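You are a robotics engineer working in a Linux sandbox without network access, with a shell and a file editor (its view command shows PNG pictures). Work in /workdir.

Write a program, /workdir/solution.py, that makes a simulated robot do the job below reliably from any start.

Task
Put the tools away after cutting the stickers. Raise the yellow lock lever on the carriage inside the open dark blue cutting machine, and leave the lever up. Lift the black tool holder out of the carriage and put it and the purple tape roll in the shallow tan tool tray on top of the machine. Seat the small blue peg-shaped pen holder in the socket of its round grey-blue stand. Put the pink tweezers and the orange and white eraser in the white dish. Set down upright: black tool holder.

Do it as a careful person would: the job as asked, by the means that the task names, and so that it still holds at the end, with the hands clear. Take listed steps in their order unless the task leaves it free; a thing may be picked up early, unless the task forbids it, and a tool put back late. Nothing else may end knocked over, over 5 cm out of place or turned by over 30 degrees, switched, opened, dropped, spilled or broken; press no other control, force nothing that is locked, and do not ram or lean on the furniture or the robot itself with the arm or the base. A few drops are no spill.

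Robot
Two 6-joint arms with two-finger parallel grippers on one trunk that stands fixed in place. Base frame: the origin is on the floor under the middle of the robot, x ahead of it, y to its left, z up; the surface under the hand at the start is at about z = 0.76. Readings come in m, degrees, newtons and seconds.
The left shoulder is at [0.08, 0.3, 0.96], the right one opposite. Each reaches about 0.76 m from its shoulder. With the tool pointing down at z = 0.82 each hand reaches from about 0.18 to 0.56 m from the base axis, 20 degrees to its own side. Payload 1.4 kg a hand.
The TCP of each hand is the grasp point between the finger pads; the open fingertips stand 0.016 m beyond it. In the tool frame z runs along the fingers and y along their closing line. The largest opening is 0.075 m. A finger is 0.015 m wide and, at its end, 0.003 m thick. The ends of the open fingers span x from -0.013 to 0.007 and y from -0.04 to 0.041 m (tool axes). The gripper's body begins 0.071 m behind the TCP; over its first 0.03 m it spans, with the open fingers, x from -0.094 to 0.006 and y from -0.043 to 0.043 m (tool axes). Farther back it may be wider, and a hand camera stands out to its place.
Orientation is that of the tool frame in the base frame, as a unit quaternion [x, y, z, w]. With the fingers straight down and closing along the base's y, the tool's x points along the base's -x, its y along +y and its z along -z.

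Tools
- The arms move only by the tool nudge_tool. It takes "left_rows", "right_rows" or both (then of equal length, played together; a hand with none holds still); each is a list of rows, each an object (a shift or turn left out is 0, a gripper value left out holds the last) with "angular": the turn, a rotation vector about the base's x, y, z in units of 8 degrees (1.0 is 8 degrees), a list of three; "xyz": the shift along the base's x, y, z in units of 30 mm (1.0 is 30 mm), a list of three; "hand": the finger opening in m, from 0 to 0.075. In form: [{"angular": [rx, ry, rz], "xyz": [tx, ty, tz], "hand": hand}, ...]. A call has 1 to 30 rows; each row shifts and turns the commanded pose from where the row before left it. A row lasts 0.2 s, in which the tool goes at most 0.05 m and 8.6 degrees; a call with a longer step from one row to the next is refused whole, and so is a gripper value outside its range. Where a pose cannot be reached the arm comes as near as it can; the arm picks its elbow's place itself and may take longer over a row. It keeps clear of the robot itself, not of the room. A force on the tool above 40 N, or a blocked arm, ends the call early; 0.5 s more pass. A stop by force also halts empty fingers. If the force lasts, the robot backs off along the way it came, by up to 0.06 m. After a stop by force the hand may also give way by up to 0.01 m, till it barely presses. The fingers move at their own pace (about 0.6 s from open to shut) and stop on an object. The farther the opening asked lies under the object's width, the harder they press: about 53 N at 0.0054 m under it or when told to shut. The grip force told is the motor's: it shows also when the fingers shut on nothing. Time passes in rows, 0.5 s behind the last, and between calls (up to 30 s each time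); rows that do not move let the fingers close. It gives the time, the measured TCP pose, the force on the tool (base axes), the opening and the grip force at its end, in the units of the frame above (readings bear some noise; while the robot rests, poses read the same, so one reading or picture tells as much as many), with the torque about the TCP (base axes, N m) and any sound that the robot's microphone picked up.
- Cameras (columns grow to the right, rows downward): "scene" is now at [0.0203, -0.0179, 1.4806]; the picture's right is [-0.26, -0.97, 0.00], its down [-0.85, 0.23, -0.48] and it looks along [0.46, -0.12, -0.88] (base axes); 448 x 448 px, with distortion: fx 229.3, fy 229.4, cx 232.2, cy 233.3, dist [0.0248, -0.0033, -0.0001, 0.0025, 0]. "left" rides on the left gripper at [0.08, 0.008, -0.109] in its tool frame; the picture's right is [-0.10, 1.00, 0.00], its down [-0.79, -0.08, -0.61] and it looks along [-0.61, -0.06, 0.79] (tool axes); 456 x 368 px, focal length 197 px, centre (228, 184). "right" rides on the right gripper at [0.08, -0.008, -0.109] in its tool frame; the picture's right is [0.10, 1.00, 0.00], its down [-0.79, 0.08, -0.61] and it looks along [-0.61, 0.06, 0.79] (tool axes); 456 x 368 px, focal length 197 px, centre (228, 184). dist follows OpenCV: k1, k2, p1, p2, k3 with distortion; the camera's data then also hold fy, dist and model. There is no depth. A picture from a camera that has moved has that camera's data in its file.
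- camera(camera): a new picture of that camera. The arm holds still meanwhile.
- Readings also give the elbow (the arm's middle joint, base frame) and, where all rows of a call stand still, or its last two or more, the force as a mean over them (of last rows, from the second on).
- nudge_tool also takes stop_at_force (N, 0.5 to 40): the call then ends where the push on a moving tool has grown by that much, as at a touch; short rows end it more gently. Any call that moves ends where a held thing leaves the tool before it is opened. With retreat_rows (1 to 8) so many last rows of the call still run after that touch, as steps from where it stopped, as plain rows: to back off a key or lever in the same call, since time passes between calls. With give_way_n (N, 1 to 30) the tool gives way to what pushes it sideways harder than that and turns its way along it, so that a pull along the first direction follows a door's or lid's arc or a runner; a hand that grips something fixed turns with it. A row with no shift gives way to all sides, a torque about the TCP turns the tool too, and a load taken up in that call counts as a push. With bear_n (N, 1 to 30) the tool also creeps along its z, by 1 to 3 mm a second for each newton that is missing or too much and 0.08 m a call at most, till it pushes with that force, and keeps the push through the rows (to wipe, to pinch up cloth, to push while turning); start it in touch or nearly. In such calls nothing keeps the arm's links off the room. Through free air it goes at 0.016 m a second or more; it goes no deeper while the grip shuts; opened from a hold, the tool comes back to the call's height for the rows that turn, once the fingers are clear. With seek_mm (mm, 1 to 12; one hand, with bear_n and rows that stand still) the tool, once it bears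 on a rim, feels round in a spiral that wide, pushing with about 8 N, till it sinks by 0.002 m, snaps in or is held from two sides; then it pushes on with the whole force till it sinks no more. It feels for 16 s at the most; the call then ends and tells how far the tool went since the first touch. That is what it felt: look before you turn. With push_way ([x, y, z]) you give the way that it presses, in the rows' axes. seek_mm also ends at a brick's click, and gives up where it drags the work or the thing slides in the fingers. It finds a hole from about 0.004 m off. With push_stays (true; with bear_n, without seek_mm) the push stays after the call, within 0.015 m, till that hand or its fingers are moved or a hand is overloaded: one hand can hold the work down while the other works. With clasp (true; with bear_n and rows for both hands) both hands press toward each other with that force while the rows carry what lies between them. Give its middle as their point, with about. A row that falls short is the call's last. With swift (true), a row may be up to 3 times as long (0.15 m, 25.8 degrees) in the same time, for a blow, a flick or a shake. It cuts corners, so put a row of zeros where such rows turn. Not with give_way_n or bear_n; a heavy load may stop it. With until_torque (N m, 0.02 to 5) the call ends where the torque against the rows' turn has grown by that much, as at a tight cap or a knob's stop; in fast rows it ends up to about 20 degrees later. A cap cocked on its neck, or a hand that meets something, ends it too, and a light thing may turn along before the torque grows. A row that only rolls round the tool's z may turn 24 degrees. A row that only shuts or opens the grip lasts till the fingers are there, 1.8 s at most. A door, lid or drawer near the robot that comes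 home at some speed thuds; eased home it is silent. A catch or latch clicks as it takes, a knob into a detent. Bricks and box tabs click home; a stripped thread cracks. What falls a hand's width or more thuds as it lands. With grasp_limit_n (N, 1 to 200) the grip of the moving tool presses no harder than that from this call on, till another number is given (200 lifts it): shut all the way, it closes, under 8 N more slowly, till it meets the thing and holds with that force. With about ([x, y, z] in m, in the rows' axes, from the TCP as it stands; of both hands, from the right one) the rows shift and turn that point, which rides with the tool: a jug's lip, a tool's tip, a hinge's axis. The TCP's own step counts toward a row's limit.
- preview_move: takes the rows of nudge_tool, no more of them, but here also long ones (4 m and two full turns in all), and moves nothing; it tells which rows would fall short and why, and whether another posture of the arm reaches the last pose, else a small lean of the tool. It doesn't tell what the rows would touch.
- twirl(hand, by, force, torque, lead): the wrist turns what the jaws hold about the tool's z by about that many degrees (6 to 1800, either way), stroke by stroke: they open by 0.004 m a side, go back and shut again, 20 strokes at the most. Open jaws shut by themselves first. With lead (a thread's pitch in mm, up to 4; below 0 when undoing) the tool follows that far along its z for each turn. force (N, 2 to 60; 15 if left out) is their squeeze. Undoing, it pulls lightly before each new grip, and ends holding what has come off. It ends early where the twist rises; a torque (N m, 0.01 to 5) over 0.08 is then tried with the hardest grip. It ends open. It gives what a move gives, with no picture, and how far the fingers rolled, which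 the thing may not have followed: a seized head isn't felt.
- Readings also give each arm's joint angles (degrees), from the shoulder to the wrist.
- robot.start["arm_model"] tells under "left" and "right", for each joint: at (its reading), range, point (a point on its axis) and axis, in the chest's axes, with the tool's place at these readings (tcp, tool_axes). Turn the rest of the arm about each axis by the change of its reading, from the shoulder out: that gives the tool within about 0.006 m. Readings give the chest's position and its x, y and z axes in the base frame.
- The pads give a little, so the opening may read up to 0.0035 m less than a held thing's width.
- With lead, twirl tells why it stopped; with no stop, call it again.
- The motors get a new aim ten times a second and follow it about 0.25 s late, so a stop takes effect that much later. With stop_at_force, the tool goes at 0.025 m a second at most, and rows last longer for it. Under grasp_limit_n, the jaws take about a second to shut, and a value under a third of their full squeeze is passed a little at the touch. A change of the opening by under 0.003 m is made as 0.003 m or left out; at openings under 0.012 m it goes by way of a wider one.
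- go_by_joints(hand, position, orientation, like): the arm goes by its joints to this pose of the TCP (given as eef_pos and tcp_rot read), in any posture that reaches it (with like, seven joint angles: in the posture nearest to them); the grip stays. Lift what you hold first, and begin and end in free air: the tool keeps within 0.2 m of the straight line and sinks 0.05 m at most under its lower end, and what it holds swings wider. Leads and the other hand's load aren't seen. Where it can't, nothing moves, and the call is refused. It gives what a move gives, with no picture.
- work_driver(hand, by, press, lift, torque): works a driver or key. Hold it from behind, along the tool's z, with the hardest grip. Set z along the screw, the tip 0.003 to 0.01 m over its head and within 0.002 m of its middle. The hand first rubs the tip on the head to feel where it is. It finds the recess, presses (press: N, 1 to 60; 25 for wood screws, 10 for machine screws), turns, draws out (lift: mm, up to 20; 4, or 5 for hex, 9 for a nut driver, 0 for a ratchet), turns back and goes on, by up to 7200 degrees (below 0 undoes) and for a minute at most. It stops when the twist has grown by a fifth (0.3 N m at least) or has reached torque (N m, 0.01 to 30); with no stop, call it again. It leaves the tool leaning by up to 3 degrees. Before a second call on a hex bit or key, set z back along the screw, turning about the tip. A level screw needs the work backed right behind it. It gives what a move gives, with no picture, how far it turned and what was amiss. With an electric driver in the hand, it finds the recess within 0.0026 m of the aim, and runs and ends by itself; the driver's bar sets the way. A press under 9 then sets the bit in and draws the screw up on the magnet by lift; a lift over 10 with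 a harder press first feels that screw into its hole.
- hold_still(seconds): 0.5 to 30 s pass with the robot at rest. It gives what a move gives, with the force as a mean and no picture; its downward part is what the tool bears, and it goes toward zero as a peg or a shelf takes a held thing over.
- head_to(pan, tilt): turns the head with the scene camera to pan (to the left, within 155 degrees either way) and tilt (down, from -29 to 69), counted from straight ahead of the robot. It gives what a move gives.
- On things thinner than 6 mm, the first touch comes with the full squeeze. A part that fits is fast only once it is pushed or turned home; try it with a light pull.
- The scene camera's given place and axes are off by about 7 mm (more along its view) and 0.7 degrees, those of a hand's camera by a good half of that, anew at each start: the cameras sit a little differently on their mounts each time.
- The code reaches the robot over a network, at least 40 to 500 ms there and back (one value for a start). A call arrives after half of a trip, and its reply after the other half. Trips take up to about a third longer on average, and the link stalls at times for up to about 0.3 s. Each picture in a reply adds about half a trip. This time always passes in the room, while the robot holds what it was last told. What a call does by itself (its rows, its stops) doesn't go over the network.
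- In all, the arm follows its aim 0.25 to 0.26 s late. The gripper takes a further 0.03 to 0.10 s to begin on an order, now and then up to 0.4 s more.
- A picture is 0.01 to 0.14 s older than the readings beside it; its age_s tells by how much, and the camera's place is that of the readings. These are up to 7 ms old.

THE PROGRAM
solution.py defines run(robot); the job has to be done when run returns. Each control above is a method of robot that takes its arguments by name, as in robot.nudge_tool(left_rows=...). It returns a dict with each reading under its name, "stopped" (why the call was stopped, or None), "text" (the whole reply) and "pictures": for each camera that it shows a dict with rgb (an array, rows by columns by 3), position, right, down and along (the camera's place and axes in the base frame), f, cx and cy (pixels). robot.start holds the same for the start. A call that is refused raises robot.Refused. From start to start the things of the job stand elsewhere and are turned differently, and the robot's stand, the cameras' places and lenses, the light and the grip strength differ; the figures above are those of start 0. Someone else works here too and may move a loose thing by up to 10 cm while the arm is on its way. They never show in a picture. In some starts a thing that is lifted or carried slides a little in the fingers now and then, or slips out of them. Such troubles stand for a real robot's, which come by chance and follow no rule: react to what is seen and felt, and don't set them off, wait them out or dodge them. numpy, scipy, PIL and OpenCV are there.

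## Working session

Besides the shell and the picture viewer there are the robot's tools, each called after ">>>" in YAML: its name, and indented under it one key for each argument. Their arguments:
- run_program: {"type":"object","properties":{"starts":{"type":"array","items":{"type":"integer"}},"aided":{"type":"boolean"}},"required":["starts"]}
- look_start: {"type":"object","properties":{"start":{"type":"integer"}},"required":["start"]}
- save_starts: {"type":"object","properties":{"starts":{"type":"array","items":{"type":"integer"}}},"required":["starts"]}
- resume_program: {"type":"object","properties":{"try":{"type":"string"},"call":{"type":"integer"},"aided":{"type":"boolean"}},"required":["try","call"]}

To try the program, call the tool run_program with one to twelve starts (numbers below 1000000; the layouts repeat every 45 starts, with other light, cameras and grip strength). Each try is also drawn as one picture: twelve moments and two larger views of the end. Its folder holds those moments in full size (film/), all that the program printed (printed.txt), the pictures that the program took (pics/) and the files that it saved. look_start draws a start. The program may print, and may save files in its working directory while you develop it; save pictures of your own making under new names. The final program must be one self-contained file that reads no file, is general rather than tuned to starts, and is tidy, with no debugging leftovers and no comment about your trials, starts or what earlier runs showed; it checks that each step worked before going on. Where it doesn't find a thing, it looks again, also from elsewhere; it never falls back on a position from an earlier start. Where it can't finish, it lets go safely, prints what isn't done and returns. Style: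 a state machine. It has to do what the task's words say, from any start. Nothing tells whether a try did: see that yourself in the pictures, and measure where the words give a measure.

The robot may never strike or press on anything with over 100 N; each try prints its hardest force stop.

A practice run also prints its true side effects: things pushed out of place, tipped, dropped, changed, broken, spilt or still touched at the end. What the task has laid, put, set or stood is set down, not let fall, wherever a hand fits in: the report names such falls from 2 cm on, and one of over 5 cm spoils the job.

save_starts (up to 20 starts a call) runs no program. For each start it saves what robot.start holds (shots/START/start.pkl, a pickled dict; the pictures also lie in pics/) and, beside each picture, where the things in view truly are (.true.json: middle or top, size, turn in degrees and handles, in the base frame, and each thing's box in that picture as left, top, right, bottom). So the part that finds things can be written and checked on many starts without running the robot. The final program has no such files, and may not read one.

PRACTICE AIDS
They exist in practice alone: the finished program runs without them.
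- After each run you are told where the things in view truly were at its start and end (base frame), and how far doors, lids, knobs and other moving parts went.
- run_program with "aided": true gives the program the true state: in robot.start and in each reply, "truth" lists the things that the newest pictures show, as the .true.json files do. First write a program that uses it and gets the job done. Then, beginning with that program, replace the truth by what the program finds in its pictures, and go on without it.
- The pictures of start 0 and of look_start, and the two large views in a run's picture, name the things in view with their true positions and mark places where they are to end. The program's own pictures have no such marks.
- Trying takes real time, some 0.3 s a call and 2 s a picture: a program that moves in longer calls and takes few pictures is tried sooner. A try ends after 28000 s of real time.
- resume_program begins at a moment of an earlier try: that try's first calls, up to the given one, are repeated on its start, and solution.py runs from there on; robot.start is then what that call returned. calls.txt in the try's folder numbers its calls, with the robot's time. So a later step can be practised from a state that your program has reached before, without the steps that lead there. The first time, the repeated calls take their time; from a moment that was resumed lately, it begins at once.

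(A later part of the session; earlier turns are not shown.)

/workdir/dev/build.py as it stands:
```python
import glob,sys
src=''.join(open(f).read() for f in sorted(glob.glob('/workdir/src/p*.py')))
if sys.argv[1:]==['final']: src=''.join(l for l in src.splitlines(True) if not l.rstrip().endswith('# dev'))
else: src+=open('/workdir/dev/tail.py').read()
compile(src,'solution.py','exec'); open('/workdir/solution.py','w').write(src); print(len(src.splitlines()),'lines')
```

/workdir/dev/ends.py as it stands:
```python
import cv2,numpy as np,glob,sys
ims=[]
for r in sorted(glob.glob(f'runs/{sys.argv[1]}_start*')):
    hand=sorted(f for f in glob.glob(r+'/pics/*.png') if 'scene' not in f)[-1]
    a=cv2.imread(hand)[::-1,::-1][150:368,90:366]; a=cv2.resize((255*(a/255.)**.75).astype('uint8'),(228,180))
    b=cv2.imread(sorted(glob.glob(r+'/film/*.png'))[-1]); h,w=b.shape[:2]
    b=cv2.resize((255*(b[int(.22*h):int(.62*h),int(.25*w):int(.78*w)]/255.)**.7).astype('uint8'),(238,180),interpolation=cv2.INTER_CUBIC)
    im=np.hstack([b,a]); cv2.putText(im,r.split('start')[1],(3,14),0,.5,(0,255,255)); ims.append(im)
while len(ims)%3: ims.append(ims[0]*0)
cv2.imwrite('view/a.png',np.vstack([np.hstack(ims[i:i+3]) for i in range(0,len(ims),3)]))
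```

View /workdir/view/a.png

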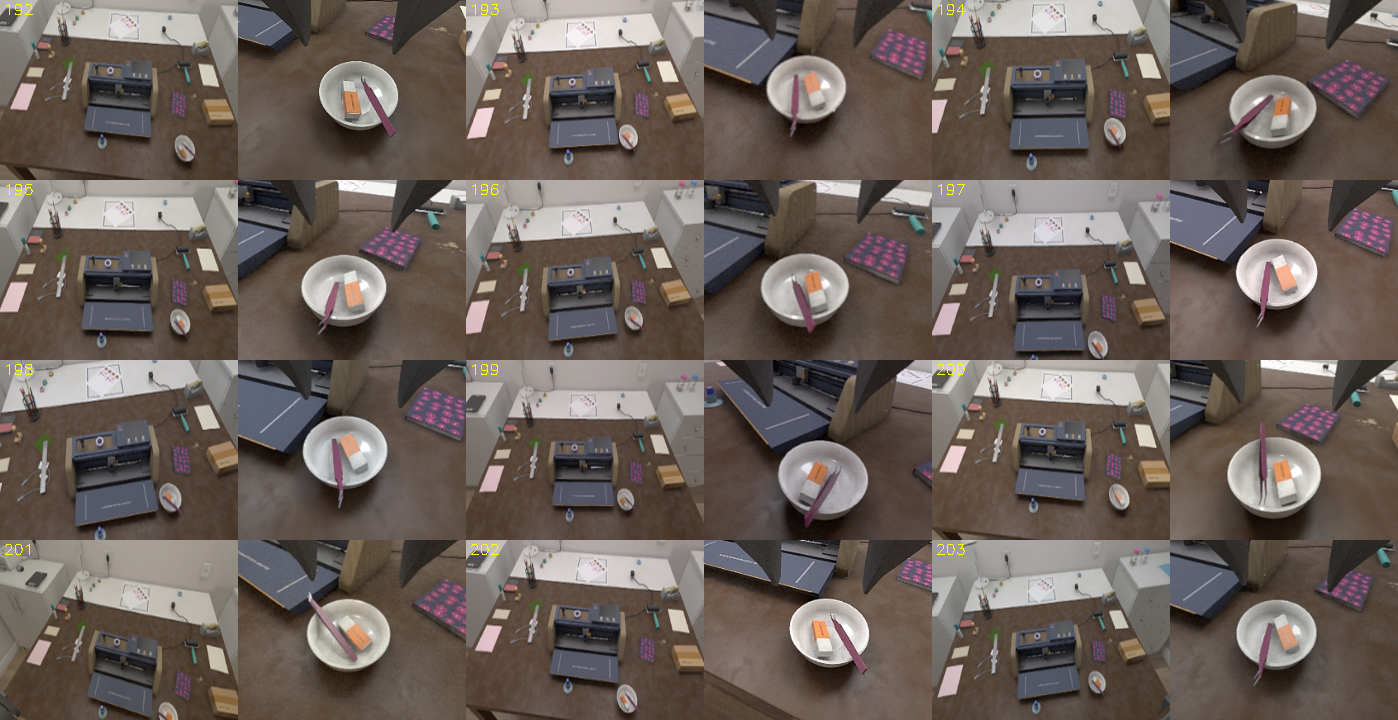

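>>> run_program:
  starts: [204,205,206,207,208,209,210,211,212,213,214,215]
  aided: false

```text
start 204: the program ran to its end; ended at 394 s after 206 calls; force stops 0; side effects: none; picture: runs/044_start204/film.png
truly, at the start (base frame, m): washi tape middle [0.47, 0.392, 0.767], turned 21.0 degrees; plotter tool tray top [0.753, 0.1, 0.886], turned -90.0 degrees; holder lock lever middle [0.678, -0.004, 0.84], turned to 0.0 degrees (shut 0.0, open 75.0); contour holder middle [0.679, 0.01, 0.829], turned -90.0 degrees; pen holder middle [0.36, 0.219, 0.785], turned 95.0 degrees; holder stand top [0.44, 0.1, 0.764], turned -90.0 degrees; craft tweezers middle [0.453, -0.185, 0.761], turned 80.0 degrees; sorting dish middle [0.506, -0.352, 0.781], turned -94.0 degrees; eraser middle [0.345, -0.31, 0.766], turned 118.0 degrees; tweezer leg middle [0.452, -0.192, 0.765], turned to -0.0 degrees (shut 0.0, open 3.0); holder stand middle [0.44, 0.1, 0.775], turned -90.0 degrees; plotter front cover middle [0.546, 0.0, 0.783], turned to 119.6 degrees (shut 0.0, open 120.0); start key middle [0.721, -0.14, 0.91], slid to -0.0 (shut 0.0, open 0.002); notebook cover middle [0.712, -0.458, 0.772], turned to -0.0 degrees (shut 0.0, open 180.0); feed key middle [0.721, -0.098, 0.91], slid to -0.0 (shut 0.0, open 0.002); data lead connector middle [0.657, 0.564, 0.764], turned 117.0 degrees
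truly, at the end (base frame, m): washi tape middle [0.75, 0.072, 0.893], turned 24.0 degrees; plotter tool tray top [0.753, 0.1, 0.886], turned -90.0 degrees; holder lock lever middle [0.688, -0.019, 0.84], turned to 74.9 degrees (shut 0.0, open 75.0); contour holder middle [0.752, 0.169, 0.911], turned -87.0 degrees; pen holder middle [0.439, 0.1, 0.789], turned 95.0 degrees; holder stand top [0.44, 0.1, 0.764], turned -89.0 degrees; craft tweezers middle [0.497, -0.378, 0.795], turned 28.0 degrees; sorting dish middle [0.506, -0.352, 0.781], turned -94.0 degrees; eraser middle [0.501, -0.339, 0.778], turned -153.0 degrees; tweezer leg middle [0.488, -0.378, 0.797], turned to -0.0 degrees (shut 0.0, open 3.0)
truly, parts that move: holder lock lever turns from 0 (shut) to 75 (open) degrees: 0 at the start, 0 to 75 on the way, 74.9 at the end; tweezer leg turns from 0 (shut) to 3 (open) degrees: -0 at the start, -0 to -0 on the way, -0 at the end; plotter front cover turns from 0 (shut) to 120 (open) degrees: 119.6 at the start, 119.6 to 119.6 on the way, 119.6 at the end; start key slides from 0 (shut) to 2 (open) mm: -0 at the start, -0 to -0 on the way, -0 at the end; notebook cover turns from 0 (shut) to 180 (open) degrees: -0 at the start, -0 to -0 on the way, -0 at the end; feed key slides from 0 (shut) to 2 (open) mm: -0 at the start, -0 to -0 on the way, -0 at the end; plotter control panel turns from 12 (shut) to 62 (open) degrees: 12 at the start, 12 to 12 on the way, 12 at the end; home key slides from 0 (shut) to 2 (open) mm: -0 at the start, -0 to -0 on the way, -0 at the end

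start 205: the program ran to its end; ended at 573 s after 263 calls; force stops 0; side effects: none; picture: runs/044_start205/film.png
truly, at the start (base frame, m): washi tape middle [0.117, 0.67, 0.767], turned -44.0 degrees; holder lock lever middle [0.553, 0.547, 0.84], turned to 0.0 degrees (shut 0.0, open 75.0); contour holder middle [0.544, 0.558, 0.829], turned -45.0 degrees; pen holder middle [0.193, 0.596, 0.785], turned 50.0 degrees; holder stand top [0.311, 0.453, 0.764], turned -45.0 degrees; craft tweezers middle [0.485, 0.152, 0.761], turned 89.0 degrees; sorting dish middle [0.69, 0.156, 0.781], turned -42.0 degrees; eraser middle [0.656, 0.008, 0.766], turned -102.0 degrees; plotter front cover middle [0.457, 0.457, 0.783], turned to 119.6 degrees (shut 0.0, open 120.0); holder stand middle [0.311, 0.453, 0.775], turned -45.0 degrees; tweezer leg middle [0.485, 0.145, 0.765], turned to -0.0 degrees (shut 0.0, open 3.0); plotter carriage middle [0.56, 0.573, 0.837], slid to 0.09 (shut -0.052, open 0.252); feed key middle [0.65, 0.511, 0.91], slid to -0.0 (shut 0.0, open 0.002); start key middle [0.68, 0.481, 0.91], slid to -0.0 (shut 0.0, open 0.002); home key middle [0.71, 0.452, 0.91], slid to -0.0 (shut 0.0, open 0.002); craft plotter middle [0.574, 0.574, 0.829], turned -45.0 degrees
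truly, at the end (base frame, m): washi tape middle [0.511, 0.692, 0.893], turned -25.0 degrees; plotter tool tray top [0.532, 0.674, 0.886], turned -45.0 degrees; contour holder middle [0.581, 0.623, 0.911], turned -87.0 degrees; pen holder middle [0.313, 0.448, 0.789], turned 4.0 degrees; holder stand top [0.312, 0.449, 0.764], turned -44.0 degrees; craft tweezers middle [0.71, 0.18, 0.793], turned -157.0 degrees; sorting dish middle [0.691, 0.156, 0.781], turned -44.0 degrees; eraser middle [0.702, 0.146, 0.778], turned 17.0 degrees; holder stand middle [0.312, 0.449, 0.775], turned -44.0 degrees
truly, parts that move: holder lock lever turns from 0 (shut) to 75 (open) degrees: 0 at the start, 0 to 75 on the way, 75 at the end; plotter front cover turns from 0 (shut) to 120 (open) degrees: 119.6 at the start, 119.6 to 119.6 on the way, 119.6 at the end; tweezer leg turns from 0 (shut) to 3 (open) degrees: -0 at the start, -0 to 0.1 on the way, -0 at the end; plotter carriage slides from -52 (shut) to 252 (open) mm: 90 at the start, 90 to 90.6 on the way, 90.6 at the end; feed key slides from 0 (shut) to 2 (open) mm: -0 at the start, -0 to -0 on the way, -0 at the end; start key slides from 0 (shut) to 2 (open) mm: -0 at the start, -0 to -0 on the way, -0 at the end; home key slides from 0 (shut) to 2 (open) mm: -0 at the start, -0 to -0 on the way, -0 at the end; plotter control panel turns from 12 (shut) to 62 (open) degrees: 12 at the start, 12 to 12 on the way, 12 at the end

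start 206: the program ran to its end; ended at 453 s after 199 calls; force stops 0; side effects: none; picture: runs/044_start206/film.png
truly, at the start (base frame, m): washi tape middle [0.267, 0.241, 0.767], turned 14.0 degrees; plotter tool tray top [0.603, 0.32, 0.886], turned -45.0 degrees; contour holder middle [0.615, 0.204, 0.829], turned -45.0 degrees; pen holder middle [0.247, 0.067, 0.785], turned 177.0 degrees; holder stand top [0.382, 0.099, 0.764], turned -45.0 degrees; sorting dish middle [0.798, -0.185, 0.781], turned 54.0 degrees; eraser middle [0.709, -0.351, 0.766], turned 17.0 degrees; holder stand middle [0.382, 0.099, 0.775], turned -45.0 degrees; tweezer leg middle [0.537, -0.147, 0.765], turned to -0.0 degrees (shut 0.0, open 3.0); plotter carriage middle [0.631, 0.219, 0.837], slid to 0.09 (shut -0.052, open 0.252); plotter front cover middle [0.528, 0.103, 0.783], turned to 119.6 degrees (shut 0.0, open 120.0); craft plotter middle [0.644, 0.22, 0.829], turned -45.0 degrees; data lead middle [0.33, 0.569, 0.763]; steel ruler middle [0.397, 0.613, 0.766], turned -129.0 degrees; plotter control panel middle [0.763, 0.16, 0.911], turned to 12.0 degrees (shut 12.0, open 62.0); start key middle [0.751, 0.128, 0.91], slid to -0.0 (shut 0.0, open 0.002)
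truly, at the end (base frame, m): washi tape middle [0.624, 0.299, 0.893], turned 73.0 degrees; plotter tool tray top [0.603, 0.32, 0.886], turned -45.0 degrees; holder lock lever middle [0.641, 0.191, 0.84], turned to 75.0 degrees (shut 0.0, open 75.0); contour holder middle [0.553, 0.369, 0.911], turned -114.0 degrees; pen holder middle [0.383, 0.098, 0.789], turned 128.0 degrees; holder stand top [0.383, 0.099, 0.764], turned -44.0 degrees; sorting dish middle [0.798, -0.185, 0.781], turned 54.0 degrees; eraser middle [0.798, -0.188, 0.775], turned 23.0 degrees; data lead connector middle [0.208, 0.581, 0.764], turned 162.0 degrees; data lead connector middle [0.266, 0.632, 0.764], turned 179.0 degrees; blank card middle [0.071, 0.728, 0.761], its own corners [[-0.036, 0.707, 0.76], [0.056, 0.62, 0.76], [0.178, 0.75, 0.76], [0.085, 0.837, 0.76]], 100% lying open; data lead middle [0.33, 0.569, 0.763]; paper offcut middle [0.356, 0.569, 0.761], its own corners [[0.339, 0.592, 0.76], [0.344, 0.543, 0.76], [0.374, 0.546, 0.76], [0.369, 0.595, 0.76]], 100% lying open; steel ruler middle [0.397, 0.613, 0.766], turned -129.0 degrees; gift tag middle [0.393, 0.617, 0.761], its own corners [[0.361, 0.634, 0.76], [0.39, 0.581, 0.76], [0.425, 0.601, 0.76], [0.395, 0.653, 0.76]], 100% lying open; chipboard plaque middle [0.209, 0.852, 0.761], turned -42.0 degrees
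truly, parts that move: tweezer leg turns from 0 (shut) to 3 (open) degrees: -0 at the start, -0 to 3.2 on the way, -0 at the end; plotter carriage slides from -52 (shut) to 252 (open) mm: 90 at the start, 90 to 90.2 on the way, 90.2 at the end; plotter front cover turns from 0 (shut) to 120 (open) degrees: 119.6 at the start, 119.6 to 119.6 on the way, 119.6 at the end; plotter control panel turns from 12 (shut) to 62 (open) degrees: 12 at the start, 12 to 12 on the way, 12 at the end; start key slides from 0 (shut) to 2 (open) mm: -0 at the start, -0 to -0 on the way, -0 at the end; holder lock lever turns from 0 (shut) to 75 (open) degrees: 0 at the start, 0 to 75 on the way, 75 at the end; notebook cover turns from 0 (shut) to 180 (open) degrees: -0 at the start, -0 to -0 on the way, -0 at the end; home key slides from 0 (shut) to 2 (open) mm: -0 at the start, -0 to -0 on the way, -0 at the end

start 207: the program ran to its end; ended at 438 s after 230 calls; force stops 0; side effects: none; picture: runs/044_start207/film.png
truly, at the start (base frame, m): washi tape middle [0.549, 0.336, 0.767], turned -147.0 degrees; plotter tool tray top [0.753, 0.1, 0.886], turned -90.0 degrees; holder lock lever middle [0.678, -0.004, 0.84], turned to 0.0 degrees (shut 0.0, open 75.0); contour holder middle [0.679, 0.01, 0.829], turned -90.0 degrees; pen holder middle [0.336, 0.125, 0.785], turned 131.0 degrees; holder stand top [0.44, 0.1, 0.764], turned -90.0 degrees; craft tweezers middle [0.412, -0.108, 0.761], turned 8.0 degrees; sorting dish middle [0.477, -0.412, 0.781], turned -70.0 degrees; eraser middle [0.348, -0.39, 0.766], turned 110.0 degrees; tweezer leg middle [0.404, -0.109, 0.765], turned to -0.0 degrees (shut 0.0, open 3.0); data lead connector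 middle [0.657, 0.564, 0.764], turned 117.0 degrees; plotter front cover middle [0.546, 0.0, 0.783], turned to 119.6 degrees (shut 0.0, open 120.0); notebook cover middle [0.712, -0.458, 0.772], turned to -0.0 degrees (shut 0.0, open 180.0); plotter control panel middle [0.753, -0.126, 0.911], turned to 12.0 degrees (shut 12.0, open 62.0); data lead connector middle [0.735, 0.558, 0.764], turned 134.0 degrees; data lead middle [0.735, 0.469, 0.763]
truly, at the end (base frame, m): washi tape middle [0.752, 0.073, 0.893], turned -137.0 degrees; plotter tool tray top [0.753, 0.1, 0.886], turned -90.0 degrees; holder lock lever middle [0.688, -0.018, 0.84], turned to 75.0 degrees (shut 0.0, open 75.0); contour holder middle [0.752, 0.17, 0.911], turned -96.0 degrees; pen holder middle [0.442, 0.098, 0.789], turned -91.0 degrees; holder stand top [0.441, 0.099, 0.764], turned -90.0 degrees; craft tweezers middle [0.47, -0.439, 0.795], turned 32.0 degrees; sorting dish middle [0.478, -0.412, 0.781], turned -70.0 degrees; eraser middle [0.468, -0.402, 0.778], turned -138.0 degrees; tweezer leg middle [0.461, -0.439, 0.797], turned to -0.0 degrees (shut 0.0, open 3.0)
truly, parts that move: holder lock lever turns from 0 (shut) to 75 (open) degrees: 0 at the start, 0 to 75 on the way, 75 at the end; tweezer leg turns from 0 (shut) to 3 (open) degrees: -0 at the start, -0 to 0.2 on the way, -0 at the end; plotter front cover turns from 0 (shut) to 120 (open) degrees: 119.6 at the start, 119.6 to 119.6 on the way, 119.6 at the end; notebook cover turns from 0 (shut) to 180 (open) degrees: -0 at the start, -0 to -0 on the way, -0 at the end; plotter control panel turns from 12 (shut) to 62 (open) degrees: 12 at the start, 12 to 12 on the way, 12 at the end; plotter carriage slides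 from -52 (shut) to 252 (open) mm: 90 at the start, 89.9 to 90.5 on the way, 89.9 at the end; home key slides from 0 (shut) to 2 (open) mm: -0 at the start, -0 to -0 on the way, -0 at the end; start key slides from 0 (shut) to 2 (open) mm: -0 at the start, -0 to -0 on the way, -0 at the end

start 208: the program ran to its end; ended at 562 s after 256 calls; force stops 0; side effects: none; picture: runs/044_start208/film.png
truly, at the start (base frame, m): washi tape middle [0.451, 0.38, 0.767], turned 151.0 degrees; plotter tool tray top [0.703, 0.15, 0.886], turned -90.0 degrees; holder lock lever middle [0.628, 0.046, 0.84], turned to 0.0 degrees (shut 0.0, open 75.0); contour holder middle [0.629, 0.06, 0.829], turned -90.0 degrees; pen holder middle [0.329, 0.176, 0.785], turned 173.0 degrees; holder stand top [0.39, 0.15, 0.764], turned -90.0 degrees; craft tweezers middle [0.349, -0.169, 0.761], turned 168.0 degrees; sorting dish middle [0.391, -0.353, 0.781], turned -161.0 degrees; eraser middle [0.27, -0.244, 0.766], turned -79.0 degrees; tweezer leg middle [0.356, -0.171, 0.765], turned to -0.0 degrees (shut 0.0, open 3.0); holder stand middle [0.39, 0.15, 0.775], turned -90.0 degrees; plotter front cover middle [0.496, 0.05, 0.783], turned to 119.6 degrees (shut 0.0, open 120.0); notebook cover middle [0.662, -0.408, 0.772], turned to -0.0 degrees (shut 0.0, open 180.0); flowered notebook middle [0.662, -0.408, 0.765], turned -104.0 degrees; home key middle [0.671, -0.132, 0.91], slid to -0.0 (shut 0.0, open 0.002); start key middle [0.671, -0.09, 0.91], slid to -0.0 (shut 0.0, open 0.002)
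truly, at the end (base frame, m): washi tape middle [0.699, 0.122, 0.893], turned 151.0 degrees; plotter tool tray top [0.703, 0.15, 0.886], turned -90.0 degrees; holder lock lever middle [0.638, 0.032, 0.84], turned to 75.0 degrees (shut 0.0, open 75.0); contour holder middle [0.702, 0.219, 0.911], turned -98.0 degrees; pen holder middle [0.388, 0.149, 0.789], turned 35.0 degrees; holder stand top [0.389, 0.149, 0.764], turned -89.0 degrees; craft tweezers middle [0.362, -0.352, 0.794], turned -143.0 degrees; sorting dish middle [0.391, -0.353, 0.781], turned -161.0 degrees; eraser middle [0.395, -0.367, 0.778], turned -142.0 degrees; tweezer leg middle [0.369, -0.348, 0.796], turned to -0.0 degrees (shut 0.0, open 3.0)
truly, parts that move: holder lock lever turns from 0 (shut) to 75 (open) degrees: 0 at the start, 0 to 75 on the way, 75 at the end; tweezer leg turns from 0 (shut) to 3 (open) degrees: -0 at the start, -0 to 0.8 on the way, -0 at the end; plotter front cover turns from 0 (shut) to 120 (open) degrees: 119.6 at the start, 119.6 to 119.6 on the way, 119.6 at the end; notebook cover turns from 0 (shut) to 180 (open) degrees: -0 at the start, -0 to -0 on the way, -0 at the end; home key slides from 0 (shut) to 2 (open) mm: -0 at the start, -0 to -0 on the way, -0 at the end; start key slides from 0 (shut) to 2 (open) mm: -0 at the start, -0 to -0 on the way, -0 at the end; feed key slides from 0 (shut) to 2 (open) mm: -0 at the start, -0 to -0 on the way, -0 at the end; plotter control panel turns from 12 (shut) to 62 (open) degrees: 12 at the start, 12 to 12 on the way, 12 at the end
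Setback: the left arm was stopped: stopped in row 7 (left hand): the held thing left the tool; the commanded pose is now the measured one

start 209: the program ran to its end; ended at 368 s after 199 calls; force stops 0; side effects: none; picture: runs/044_start209/film.png
truly, at the start (base frame, m): washi tape middle [0.443, 0.504, 0.767], turned 9.0 degrees; plotter tool tray top [0.703, 0.15, 0.886], turned -90.0 degrees; holder lock lever middle [0.628, 0.046, 0.84], turned to 0.0 degrees (shut 0.0, open 75.0); contour holder middle [0.629, 0.06, 0.829], turned -90.0 degrees; pen holder middle [0.412, 0.338, 0.785], turned -70.0 degrees; holder stand top [0.39, 0.15, 0.764], turned -90.0 degrees; craft tweezers middle [0.324, -0.214, 0.761], turned 35.0 degrees; sorting dish middle [0.478, -0.361, 0.781], turned -46.0 degrees; eraser middle [0.31, -0.376, 0.766], turned -106.0 degrees; tweezer leg middle [0.318, -0.218, 0.765], turned to -0.0 degrees (shut 0.0, open 3.0); holder stand middle [0.39, 0.15, 0.775], turned -90.0 degrees; plotter front cover middle [0.496, 0.05, 0.783], turned to 119.6 degrees (shut 0.0, open 120.0); notebook cover middle [0.662, -0.408, 0.772], turned to -0.0 degrees (shut 0.0, open 180.0); flowered notebook middle [0.662, -0.408, 0.765], turned -104.0 degrees; home key middle [0.671, -0.132, 0.91], slid to -0.0 (shut 0.0, open 0.002); start key middle [0.671, -0.09, 0.91], slid to -0.0 (shut 0.0, open 0.002)
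truly, at the end (base frame, m): washi tape middle [0.699, 0.118, 0.893], turned 28.0 degrees; plotter tool tray top [0.703, 0.15, 0.886], turned -90.0 degrees; holder lock lever middle [0.638, 0.032, 0.84], turned to 75.0 degrees (shut 0.0, open 75.0); contour holder middle [0.701, 0.219, 0.911], turned -85.0 degrees; pen holder middle [0.393, 0.148, 0.789], turned -60.0 degrees; holder stand top [0.392, 0.149, 0.764], turned -89.0 degrees; craft tweezers middle [0.451, -0.362, 0.793], turned 41.0 degrees; sorting dish middle [0.478, -0.361, 0.781], turned -46.0 degrees; eraser middle [0.485, -0.373, 0.778], turned -141.0 degrees; tweezer leg middle [0.446, -0.367, 0.799], turned to -0.0 degrees (shut 0.0, open 3.0)
truly, parts that move: holder lock lever turns from 0 (shut) to 75 (open) degrees: 0 at the start, 0 to 75 on the way, 75 at the end; tweezer leg turns from 0 (shut) to 3 (open) degrees: -0 at the start, -0 to 0.7 on the way, -0 at the end; plotter front cover turns from 0 (shut) to 120 (open) degrees: 119.6 at the start, 119.6 to 119.6 on the way, 119.6 at the end; notebook cover turns from 0 (shut) to 180 (open) degrees: -0 at the start, -0 to -0 on the way, -0 at the end; home key slides from 0 (shut) to 2 (open) mm: -0 at the start, -0 to -0 on the way, -0 at the end; start key slides from 0 (shut) to 2 (open) mm: -0 at the start, -0 to -0 on the way, -0 at the end; feed key slides from 0 (shut) to 2 (open) mm: -0 at the start, -0 to -0 on the way, -0 at the end; plotter control panel turns from 12 (shut) to 62 (open) degrees: 12 at the start, 12 to 12 on the way, 12 at the end

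start 210: the program ran to its end; ended at 614 s after 284 calls; force stops 0; side effects: none; picture: runs/044_start210/film.png
truly, at the start (base frame, m): washi tape middle [0.411, 0.407, 0.767], turned 32.0 degrees; plotter tool tray top [0.653, 0.1, 0.886], turned -90.0 degrees; holder lock lever middle [0.578, -0.004, 0.84], turned to 0.0 degrees (shut 0.0, open 75.0); contour holder middle [0.579, 0.01, 0.829], turned -90.0 degrees; pen holder middle [0.387, 0.316, 0.785], turned -117.0 degrees; holder stand top [0.34, 0.1, 0.764], turned -90.0 degrees; sorting dish middle [0.445, -0.366, 0.781], turned 175.0 degrees; eraser middle [0.327, -0.38, 0.766], turned 102.0 degrees; tweezer leg middle [0.344, -0.138, 0.765], turned to -0.0 degrees (shut 0.0, open 3.0); holder stand middle [0.34, 0.1, 0.775], turned -90.0 degrees; home key middle [0.621, -0.182, 0.91], slid to -0.0 (shut 0.0, open 0.002); start key middle [0.621, -0.14, 0.91], slid to -0.0 (shut 0.0, open 0.002); notebook cover middle [0.612, -0.458, 0.772], turned to -0.0 degrees (shut 0.0, open 180.0); flowered notebook middle [0.612, -0.458, 0.765], turned -104.0 degrees; feed key middle [0.621, -0.098, 0.91], slid to -0.0 (shut 0.0, open 0.002); plotter control panel middle [0.653, -0.126, 0.911], turned to 12.0 degrees (shut 12.0, open 62.0)
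truly, at the end (base frame, m): washi tape middle [0.651, 0.071, 0.893], turned 16.0 degrees; plotter tool tray top [0.653, 0.1, 0.886], turned -90.0 degrees; holder lock lever middle [0.588, -0.02, 0.84], turned to 75.0 degrees (shut 0.0, open 75.0); contour holder middle [0.651, 0.171, 0.911], turned -128.0 degrees; pen holder middle [0.341, 0.1, 0.789], turned -97.0 degrees; holder stand top [0.341, 0.1, 0.764], turned -90.0 degrees; craft tweezers middle [0.345, -0.127, 0.765], turned 74.0 degrees; sorting dish middle [0.445, -0.366, 0.781], turned 174.0 degrees; eraser middle [0.447, -0.366, 0.775], turned -150.0 degrees; data lead connector middle [0.557, 0.564, 0.764], turned 117.0 degrees
truly, parts that move: holder lock lever turns from 0 (shut) to 75 (open) degrees: 0 at the start, 0 to 75 on the way, 75 at the end; tweezer leg turns from 0 (shut) to 3 (open) degrees: -0 at the start, -0 to -0 on the way, -0 at the end; home key slides from 0 (shut) to 2 (open) mm: -0 at the start, -0 to -0 on the way, -0 at the end; start key slides from 0 (shut) to 2 (open) mm: -0 at the start, -0 to -0 on the way, -0 at the end; notebook cover turns from 0 (shut) to 180 (open) degrees: -0 at the start, -0 to -0 on the way, -0 at the end; feed key slides from 0 (shut) to 2 (open) mm: -0 at the start, -0 to -0 on the way, -0 at the end; plotter control panel turns from 12 (shut) to 62 (open) degrees: 12 at the start, 12 to 12 on the way, 12 at the end; plotter front cover turns from 0 (shut) to 120 (open) degrees: 119.6 at the start, 119.6 to 119.6 on the way, 119.6 at the end
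Setback: the right arm was stopped: stopped in row 7 (right hand): the held thing left the tool; the commanded pose is now the measured one
Setback: someone has moved the tweezers
Setback: someone has moved the tweezers
Setback: someone has moved the tweezers
Setback: someone has moved the tweezers
Setback: someone has moved the tweezers
Setback: someone has moved the tweezers
Setback: someone has moved the tweezers
Not done: putting the tweezers in the dish.

start 211: the program ran to its end; ended at 400 s after 206 calls; force stops 0; side effects: none; picture: runs/044_start211/film.png
truly, at the start (base frame, m): washi tape middle [0.464, 0.365, 0.767], turned -61.0 degrees; plotter tool tray top [0.753, 0.1, 0.886], turned -90.0 degrees; holder lock lever middle [0.678, -0.004, 0.84], turned to 0.0 degrees (shut 0.0, open 75.0); contour holder middle [0.679, 0.01, 0.829], turned -90.0 degrees; pen holder middle [0.376, 0.203, 0.785], turned 161.0 degrees; holder stand top [0.44, 0.1, 0.764], turned -90.0 degrees; craft tweezers middle [0.394, -0.207, 0.761], turned 113.0 degrees; sorting dish middle [0.498, -0.426, 0.781], turned 135.0 degrees; eraser middle [0.328, -0.254, 0.766], turned -62.0 degrees; tweezer leg middle [0.397, -0.214, 0.765], turned to -0.0 degrees (shut 0.0, open 3.0); holder stand middle [0.44, 0.1, 0.775], turned -90.0 degrees; plotter front cover middle [0.546, 0.0, 0.783], turned to 119.6 degrees (shut 0.0, open 120.0); start key middle [0.721, -0.14, 0.91], slid to -0.0 (shut 0.0, open 0.002); notebook cover middle [0.712, -0.458, 0.772], turned to -0.0 degrees (shut 0.0, open 180.0); feed key middle [0.721, -0.098, 0.91], slid to -0.0 (shut 0.0, open 0.002); data lead connector middle [0.657, 0.564, 0.764], turned 117.0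 degrees
truly, at the end (base frame, m): washi tape middle [0.751, 0.073, 0.893], turned -66.0 degrees; plotter tool tray top [0.753, 0.1, 0.886], turned -90.0 degrees; holder lock lever middle [0.688, -0.02, 0.84], turned to 74.6 degrees (shut 0.0, open 75.0); contour holder middle [0.739, 0.171, 0.911], turned -88.0 degrees; pen holder middle [0.443, 0.098, 0.789], turned 162.0 degrees; holder stand top [0.443, 0.098, 0.764], turned -89.0 degrees; craft tweezers middle [0.467, -0.419, 0.794], turned -159.0 degrees; sorting dish middle [0.498, -0.426, 0.781], turned 134.0 degrees; eraser middle [0.505, -0.436, 0.777], turned 33.0 degrees; tweezer leg middle [0.475, -0.416, 0.795], turned to -0.0 degrees (shut 0.0, open 3.0)
truly, parts that move: holder lock lever turns from 0 (shut) to 75 (open) degrees: 0 at the start, 0 to 75 on the way, 74.6 at the end; tweezer leg turns from 0 (shut) to 3 (open) degrees: -0 at the start, -0 to 1.2 on the way, -0 at the end; plotter front cover turns from 0 (shut) to 120 (open) degrees: 119.6 at the start, 119.6 to 119.6 on the way, 119.6 at the end; start key slides from 0 (shut) to 2 (open) mm: -0 at the start, -0 to -0 on the way, -0 at the end; notebook cover turns from 0 (shut) to 180 (open) degrees: -0 at the start, -0 to -0 on the way, -0 at the end; feed key slides from 0 (shut) to 2 (open) mm: -0 at the start, -0 to -0 on the way, -0 at the end; plotter control panel turns from 12 (shut) to 62 (open) degrees: 12 at the start, 12 to 12 on the way, 12 at the end; plotter carriage slides from -52 (shut) to 252 (open) mm: 90 at the start, 90 to 92.5 on the way, 92.3 at the end

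start 212: the program ran to its end; ended at 509 s after 215 calls; force stops 0; side effects: none; picture: runs/044_start212/film.png
truly, at the start (base frame, m): washi tape middle [0.449, 0.39, 0.767], turned 134.0 degrees; plotter tool tray top [0.753, 0.1, 0.886], turned -90.0 degrees; holder lock lever middle [0.678, -0.004, 0.84], turned to 0.0 degrees (shut 0.0, open 75.0); contour holder middle [0.679, 0.01, 0.829], turned -90.0 degrees; pen holder middle [0.388, 0.203, 0.785], turned -61.0 degrees; holder stand top [0.44, 0.1, 0.764], turned -90.0 degrees; craft tweezers middle [0.366, -0.147, 0.761], turned 37.0 degrees; sorting dish middle [0.51, -0.367, 0.781], turned 86.0 degrees; eraser middle [0.341, -0.433, 0.766], turned 147.0 degrees; tweezer leg middle [0.36, -0.152, 0.765], turned to -0.0 degrees (shut 0.0, open 3.0); holder stand middle [0.44, 0.1, 0.775], turned -90.0 degrees; plotter front cover middle [0.546, 0.0, 0.783], turned to 119.6 degrees (shut 0.0, open 120.0); start key middle [0.721, -0.14, 0.91], slid to -0.0 (shut 0.0, open 0.002); notebook cover middle [0.712, -0.458, 0.772], turned to -0.0 degrees (shut 0.0, open 180.0); data lead connector middle [0.657, 0.564, 0.764], turned 117.0 degrees; plotter control panel middle [0.753, -0.126, 0.911], turned to 12.0 degrees (shut 12.0, open 62.0)
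truly, at the end (base frame, m): washi tape middle [0.748, 0.068, 0.893], turned 133.0 degrees; plotter tool tray top [0.753, 0.1, 0.886], turned -90.0 degrees; holder lock lever middle [0.688, -0.022, 0.84], turned to 75.0 degrees (shut 0.0, open 75.0); contour holder middle [0.752, 0.17, 0.911], turned -99.0 degrees; pen holder middle [0.441, 0.1, 0.789], turned -62.0 degrees; holder stand top [0.44, 0.099, 0.764], turned -89.0 degrees; craft tweezers middle [0.5, -0.391, 0.795], turned 25.0 degrees; sorting dish middle [0.51, -0.367, 0.781], turned 86.0 degrees; eraser middle [0.506, -0.355, 0.778], turned -151.0 degrees; tweezer leg middle [0.491, -0.391, 0.797], turned to -0.0 degrees (shut 0.0, open 3.0)
truly, parts that move: holder lock lever turns from 0 (shut) to 75 (open) degrees: 0 at the start, 0 to 75 on the way, 75 at the end; tweezer leg turns from 0 (shut) to 3 (open) degrees: -0 at the start, -0 to 1.2 on the way, -0 at the end; plotter front cover turns from 0 (shut) to 120 (open) degrees: 119.6 at the start, 119.6 to 119.6 on the way, 119.6 at the end; start key slides from 0 (shut) to 2 (open) mm: -0 at the start, -0 to -0 on the way, -0 at the end; notebook cover turns from 0 (shut) to 180 (open) degrees: -0 at the start, -0 to -0 on the way, -0 at the end; plotter control panel turns from 12 (shut) to 62 (open) degrees: 12 at the start, 12 to 12 on the way, 12 at the end; plotter carriage slides from -52 (shut) to 252 (open) mm: 90 at the start, 90 to 93.9 on the way, 93.8 at the end; home key slides from 0 (shut) to 2 (open) mm: -0 at the start, -0 to -0 on the way, -0 at the end
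Setback: someone has moved the tweezers

start 213: the program ran to its end; ended at 411 s after 203 calls; force stops 0; side effects: none; picture: runs/044_start213/film.png
truly, at the start (base frame, m): washi tape middle [0.508, 0.326, 0.767], turned -124.0 degrees; plotter tool tray top [0.703, 0.15, 0.886], turned -90.0 degrees; holder lock lever middle [0.628, 0.046, 0.84], turned to 0.0 degrees (shut 0.0, open 75.0); contour holder middle [0.629, 0.06, 0.829], turned -90.0 degrees; pen holder middle [0.369, 0.386, 0.785], turned -124.0 degrees; holder stand top [0.39, 0.15, 0.764], turned -90.0 degrees; craft tweezers middle [0.309, -0.159, 0.761], turned -92.0 degrees; sorting dish middle [0.475, -0.31, 0.781], turned 77.0 degrees; eraser middle [0.376, -0.413, 0.766], turned -166.0 degrees; tweezer leg middle [0.309, -0.152, 0.765], turned to -0.0 degrees (shut 0.0, open 3.0); notebook cover middle [0.662, -0.408, 0.772], turned to -0.0 degrees (shut 0.0, open 180.0); flowered notebook middle [0.662, -0.408, 0.765], turned -104.0 degrees; home key middle [0.671, -0.132, 0.91], slid to -0.0 (shut 0.0, open 0.002); data lead connector middle [0.607, 0.614, 0.764], turned 117.0 degrees; start key middle [0.671, -0.09, 0.91], slid to -0.0 (shut 0.0, open 0.002); feed key middle [0.671, -0.048, 0.91], slid to -0.0 (shut 0.0, open 0.002)
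truly, at the end (base frame, m): washi tape middle [0.701, 0.122, 0.893], turned -94.0 degrees; plotter tool tray top [0.703, 0.15, 0.886], turned -90.0 degrees; holder lock lever middle [0.638, 0.031, 0.84], turned to 75.0 degrees (shut 0.0, open 75.0); contour holder middle [0.7, 0.22, 0.911], turned -102.0 degrees; pen holder middle [0.394, 0.149, 0.789], turned -114.0 degrees; holder stand top [0.393, 0.149, 0.764], turned -89.0 degrees; craft tweezers middle [0.444, -0.308, 0.794], turned -154.0 degrees; sorting dish middle [0.475, -0.31, 0.781], turned 77.0 degrees; eraser middle [0.485, -0.319, 0.778], turned -141.0 degrees; tweezer leg middle [0.452, -0.304, 0.795], turned to -0.0 degrees (shut 0.0, open 3.0)
truly, parts that move: holder lock lever turns from 0 (shut) to 75 (open) degrees: 0 at the start, 0 to 75 on the way, 75 at the end; tweezer leg turns from 0 (shut) to 3 (open) degrees: -0 at the start, -0 to 0.3 on the way, -0 at the end; notebook cover turns from 0 (shut) to 180 (open) degrees: -0 at the start, -0 to -0 on the way, -0 at the end; home key slides from 0 (shut) to 2 (open) mm: -0 at the start, -0 to -0 on the way, -0 at the end; start key slides from 0 (shut) to 2 (open) mm: -0 at the start, -0 to -0 on the way, -0 at the end; feed key slides from 0 (shut) to 2 (open) mm: -0 at the start, -0 to -0 on the way, -0 at the end; plotter front cover turns from 0 (shut) to 120 (open) degrees: 119.6 at the start, 119.6 to 119.6 on the way, 119.6 at the end; plotter control panel turns from 12 (shut) to 62 (open) degrees: 12 at the start, 12 to 12 on the way, 12 at the end

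start 214: the program ran to its end; ended at 610 s after 276 calls; force stops 0; side effects: none; picture: runs/044_start214/film.png
truly, at the start (base frame, m): washi tape middle [0.397, 0.551, 0.767], turned 11.0 degrees; plotter tool tray top [0.603, 0.25, 0.886], turned -90.0 degrees; contour holder middle [0.529, 0.16, 0.829], turned -90.0 degrees; pen holder middle [0.308, 0.48, 0.785], turned 101.0 degrees; holder stand top [0.29, 0.25, 0.764], turned -90.0 degrees; sorting dish middle [0.307, -0.137, 0.781], turned -165.0 degrees; eraser middle [0.232, -0.255, 0.766], turned -31.0 degrees; notebook cover middle [0.562, -0.308, 0.772], turned to -0.0 degrees (shut 0.0, open 180.0); flowered notebook middle [0.562, -0.308, 0.765], turned -104.0 degrees; small parcel middle [0.52, -0.57, 0.78], turned -85.0 degrees; data lead connector middle [0.507, 0.714, 0.764], turned 117.0 degrees; data lead middle [0.585, 0.619, 0.763]; holder stand middle [0.29, 0.25, 0.775], turned -90.0 degrees; data lead connector middle [0.585, 0.708, 0.764], turned 134.0 degrees; plotter control panel middle [0.603, 0.024, 0.911], turned to 12.0 degrees (shut 12.0, open 62.0); brayer middle [0.793, -0.416, 0.773], turned -86.0 degrees
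truly, at the end (base frame, m): washi tape middle [0.602, 0.277, 0.893], turned 51.0 degrees; plotter tool tray top [0.603, 0.25, 0.886], turned -90.0 degrees; contour holder middle [0.601, 0.18, 0.911], turned -141.0 degrees; pen holder middle [0.291, 0.249, 0.789], turned 71.0 degrees; holder stand top [0.291, 0.248, 0.764], turned -89.0 degrees; craft tweezers middle [0.302, -0.108, 0.794], turned 136.0 degrees; sorting dish middle [0.307, -0.137, 0.781], turned -165.0 degrees; eraser middle [0.303, -0.142, 0.776], turned -39.0 degrees; small parcel middle [0.52, -0.57, 0.78], turned -85.0 degrees
truly, parts that move: notebook cover turns from 0 (shut) to 180 (open) degrees: -0 at the start, -0 to -0 on the way, -0 at the end; plotter control panel turns from 12 (shut) to 62 (open) degrees: 12 at the start, 12 to 12 on the way, 12 at the end; plotter carriage slides from -52 (shut) to 252 (open) mm: 90 at the start, 90 to 91.1 on the way, 91 at the end; plotter front cover turns from 0 (shut) to 120 (open) degrees: 119.6 at the start, 119.6 to 119.6 on the way, 119.6 at the end; power key slides from 0 (shut) to 2 (open) mm: -0 at the start, -0 to -0 on the way, -0 at the end; feed key slides from 0 (shut) to 2 (open) mm: -0 at the start, -0 to -0 on the way, -0 at the end; start key slides from 0 (shut) to 2 (open) mm: -0 at the start, -0 to -0 on the way, -0 at the end; home key slides from 0 (shut) to 2 (open) mm: -0 at the start, -0 to -0 on the way, -0 at the end
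Setback: the right arm was stopped: stopped in row 2 (right hand): the arm was blocked (hand on the robot's body); the commanded pose is now the measured one

start 215: the program ran to its end; ended at 446 s after 215 calls; force stops 0; side effects: none; picture: runs/044_start215/film.png
truly, at the start (base frame, m): washi tape middle [0.452, 0.349, 0.767], turned 98.0 degrees; plotter tool tray top [0.753, 0.1, 0.886], turned -90.0 degrees; holder lock lever middle [0.678, -0.004, 0.84], turned to 0.0 degrees (shut 0.0, open 75.0); contour holder middle [0.679, 0.01, 0.829], turned -90.0 degrees; pen holder middle [0.371, 0.313, 0.785], turned -31.0 degrees; holder stand top [0.44, 0.1, 0.764], turned -90.0 degrees; craft tweezers middle [0.411, -0.185, 0.761], turned -167.0 degrees; sorting dish middle [0.528, -0.418, 0.781], turned -8.0 degrees; eraser middle [0.415, -0.382, 0.766], turned -166.0 degrees; tweezer leg middle [0.418, -0.184, 0.765], turned to -0.0 degrees (shut 0.0, open 3.0); holder stand middle [0.44, 0.1, 0.775], turned -90.0 degrees; plotter front cover middle [0.546, 0.0, 0.783], turned to 119.6 degrees (shut 0.0, open 120.0); notebook cover middle [0.712, -0.458, 0.772], turned to -0.0 degrees (shut 0.0, open 180.0); feed key middle [0.721, -0.098, 0.91], slid to -0.0 (shut 0.0, open 0.002); data lead connector middle [0.657, 0.564, 0.764], turned 117.0 degrees; plotter control panel middle [0.753, -0.126, 0.911], turned to 12.0 degrees (shut 12.0, open 62.0)
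truly, at the end (base frame, m): washi tape middle [0.752, 0.069, 0.893], turned 137.0 degrees; plotter tool tray top [0.753, 0.1, 0.886], turned -90.0 degrees; holder lock lever middle [0.688, -0.018, 0.84], turned to 75.0 degrees (shut 0.0, open 75.0); contour holder middle [0.754, 0.169, 0.911], turned -87.0 degrees; pen holder middle [0.441, 0.1, 0.789], turned -22.0 degrees; holder stand top [0.44, 0.1, 0.764], turned -88.0 degrees; craft tweezers middle [0.497, -0.417, 0.793], turned -158.0 degrees; sorting dish middle [0.528, -0.418, 0.781], turned -8.0 degrees; eraser middle [0.533, -0.431, 0.778], turned -149.0 degrees; tweezer leg middle [0.505, -0.415, 0.795], turned to -0.0 degrees (shut 0.0, open 3.0)
truly, parts that move: holder lock lever turns from 0 (shut) to 75 (open) degrees: 0 at the start, 0 to 75 on the way, 75 at the end; tweezer leg turns from 0 (shut) to 3 (open) degrees: -0 at the start, -0 to -0 on the way, -0 at the end; plotter front cover turns from 0 (shut) to 120 (open) degrees: 119.6 at the start, 119.6 to 119.6 on the way, 119.6 at the end; notebook cover turns from 0 (shut) to 180 (open) degrees: -0 at the start, -0 to -0 on the way, -0 at the end; feed key slides from 0 (shut) to 2 (open) mm: -0 at the start, -0 to -0 on the way, -0 at the end; plotter control panel turns from 12 (shut) to 62 (open) degrees: 12 at the start, 12 to 12 on the way, 12 at the end; plotter carriage slides from -52 (shut) to 252 (open) mm: 90 at the start, 90 to 90.5 on the way, 90.4 at the end; start key slides from 0 (shut) to 2 (open) mm: -0 at the start, -0 to -0 on the way, -0 at the end
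Setback: the right arm was stopped: stopped in row 9 (right hand): the held thing left the tool; the commanded pose is now the measured one
```

```bash
cd /workdir && cp solution.py /tmp/final_044.py && cp -r src src_bak11 && python dev/ends.py 044 && python dev/build.py
```

```text
2210 lines
```

View /workdir/view/a.png

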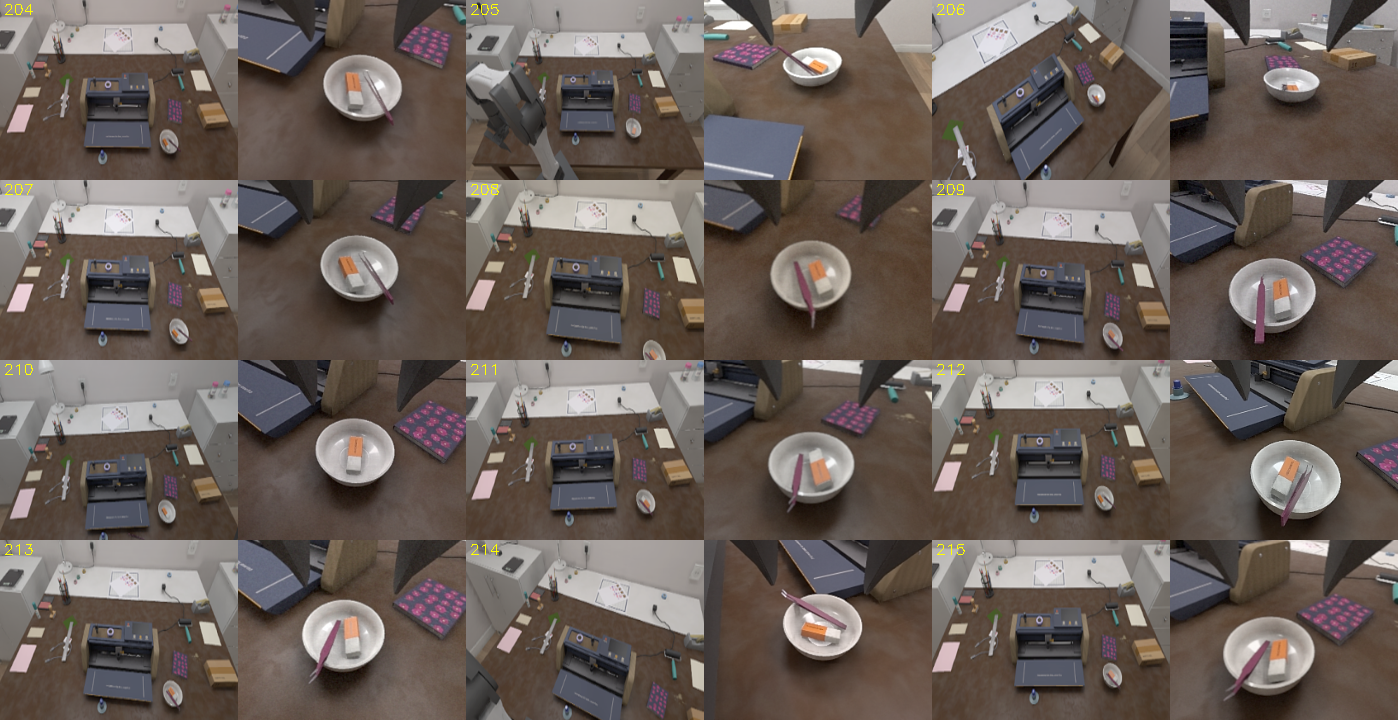

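>>> run_program:
  starts: [210,214]
  aided: true

```text
start 210: the program ran to its end; ended at 397 s after 195 calls; force stops 0; side effects: none; picture: runs/045_start210/film.png
truly, at the start (base frame, m): washi tape middle [0.411, 0.407, 0.767], turned 32.0 degrees; plotter tool tray top [0.653, 0.1, 0.886], turned -90.0 degrees; holder lock lever middle [0.578, -0.004, 0.84], turned to 0.0 degrees (shut 0.0, open 75.0); contour holder middle [0.579, 0.01, 0.829], turned -90.0 degrees; pen holder middle [0.387, 0.316, 0.785], turned -117.0 degrees; holder stand top [0.34, 0.1, 0.764], turned -90.0 degrees; sorting dish middle [0.445, -0.366, 0.781], turned 175.0 degrees; eraser middle [0.327, -0.38, 0.766], turned 102.0 degrees; tweezer leg middle [0.344, -0.138, 0.765], turned to -0.0 degrees (shut 0.0, open 3.0); holder stand middle [0.34, 0.1, 0.775], turned -90.0 degrees; home key middle [0.621, -0.182, 0.91], slid to -0.0 (shut 0.0, open 0.002); start key middle [0.621, -0.14, 0.91], slid to -0.0 (shut 0.0, open 0.002); notebook cover middle [0.612, -0.458, 0.772], turned to -0.0 degrees (shut 0.0, open 180.0); flowered notebook middle [0.612, -0.458, 0.765], turned -104.0 degrees; feed key middle [0.621, -0.098, 0.91], slid to -0.0 (shut 0.0, open 0.002); plotter control panel middle [0.653, -0.126, 0.911], turned to 12.0 degrees (shut 12.0, open 62.0)
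truly, at the end (base frame, m): washi tape middle [0.652, 0.072, 0.893], turned 22.0 degrees; plotter tool tray top [0.653, 0.1, 0.886], turned -90.0 degrees; holder lock lever middle [0.588, -0.02, 0.84], turned to 75.0 degrees (shut 0.0, open 75.0); contour holder middle [0.653, 0.17, 0.911], turned -130.0 degrees; pen holder middle [0.342, 0.099, 0.789], turned -97.0 degrees; holder stand top [0.341, 0.099, 0.764], turned -90.0 degrees; craft tweezers middle [0.446, -0.397, 0.795], turned 52.0 degrees; sorting dish middle [0.445, -0.366, 0.781], turned 174.0 degrees; eraser middle [0.437, -0.358, 0.777], turned -130.0 degrees; tweezer leg middle [0.44, -0.4, 0.8], turned to -0.0 degrees (shut 0.0, open 3.0); data lead connector middle [0.557, 0.564, 0.764], turned 117.0 degrees
truly, parts that move: holder lock lever turns from 0 (shut) to 75 (open) degrees: 0 at the start, 0 to 75 on the way, 75 at the end; tweezer leg turns from 0 (shut) to 3 (open) degrees: -0 at the start, -0 to 1.5 on the way, -0 at the end; home key slides from 0 (shut) to 2 (open) mm: -0 at the start, -0 to -0 on the way, -0 at the end; start key slides from 0 (shut) to 2 (open) mm: -0 at the start, -0 to -0 on the way, -0 at the end; notebook cover turns from 0 (shut) to 180 (open) degrees: -0 at the start, -0 to -0 on the way, -0 at the end; feed key slides from 0 (shut) to 2 (open) mm: -0 at the start, -0 to -0 on the way, -0 at the end; plotter control panel turns from 12 (shut) to 62 (open) degrees: 12 at the start, 12 to 12 on the way, 12 at the end; plotter front cover turns from 0 (shut) to 120 (open) degrees: 119.6 at the start, 119.6 to 119.6 on the way, 119.6 at the end

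start 214: the program ran to its end; ended at 612 s after 279 calls; force stops 0; side effects: none; picture: runs/045_start214/film.png
truly, at the start (base frame, m): washi tape middle [0.397, 0.551, 0.767], turned 11.0 degrees; plotter tool tray top [0.603, 0.25, 0.886], turned -90.0 degrees; contour holder middle [0.529, 0.16, 0.829], turned -90.0 degrees; pen holder middle [0.308, 0.48, 0.785], turned 101.0 degrees; holder stand top [0.29, 0.25, 0.764], turned -90.0 degrees; sorting dish middle [0.307, -0.137, 0.781], turned -165.0 degrees; eraser middle [0.232, -0.255, 0.766], turned -31.0 degrees; notebook cover middle [0.562, -0.308, 0.772], turned to -0.0 degrees (shut 0.0, open 180.0); flowered notebook middle [0.562, -0.308, 0.765], turned -104.0 degrees; small parcel middle [0.52, -0.57, 0.78], turned -85.0 degrees; data lead connector middle [0.507, 0.714, 0.764], turned 117.0 degrees; data lead middle [0.585, 0.619, 0.763]; holder stand middle [0.29, 0.25, 0.775], turned -90.0 degrees; data lead connector middle [0.585, 0.708, 0.764], turned 134.0 degrees; plotter control panel middle [0.603, 0.024, 0.911], turned to 12.0 degrees (shut 12.0, open 62.0); brayer middle [0.793, -0.416, 0.773], turned -86.0 degrees
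truly, at the end (base frame, m): washi tape middle [0.601, 0.278, 0.893], turned 52.0 degrees; plotter tool tray top [0.603, 0.25, 0.886], turned -90.0 degrees; contour holder middle [0.601, 0.179, 0.911], turned -140.0 degrees; pen holder middle [0.29, 0.249, 0.789], turned 71.0 degrees; holder stand top [0.291, 0.249, 0.764], turned -89.0 degrees; craft tweezers middle [0.306, -0.108, 0.794], turned 133.0 degrees; sorting dish middle [0.307, -0.137, 0.781], turned -167.0 degrees; eraser middle [0.304, -0.144, 0.777], turned -41.0 degrees; small parcel middle [0.52, -0.57, 0.78], turned -85.0 degrees
truly, parts that move: notebook cover turns from 0 (shut) to 180 (open) degrees: -0 at the start, -0 to -0 on the way, -0 at the end; plotter control panel turns from 12 (shut) to 62 (open) degrees: 12 at the start, 12 to 12 on the way, 12 at the end; plotter carriage slides from -52 (shut) to 252 (open) mm: 90 at the start, 90 to 90.6 on the way, 90.4 at the end; plotter front cover turns from 0 (shut) to 120 (open) degrees: 119.6 at the start, 119.6 to 119.6 on the way, 119.6 at the end; power key slides from 0 (shut) to 2 (open) mm: -0 at the start, -0 to -0 on the way, -0 at the end; feed key slides from 0 (shut) to 2 (open) mm: -0 at the start, -0 to -0 on the way, -0 at the end; start key slides from 0 (shut) to 2 (open) mm: -0 at the start, -0 to -0 on the way, -0 at the end; home key slides from 0 (shut) to 2 (open) mm: -0 at the start, -0 to -0 on the way, -0 at the end
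Setback: the right arm was stopped: stopped in row 9 (right hand): the arm was blocked (arm near the robot's body); the commanded pose is now the measured one
```

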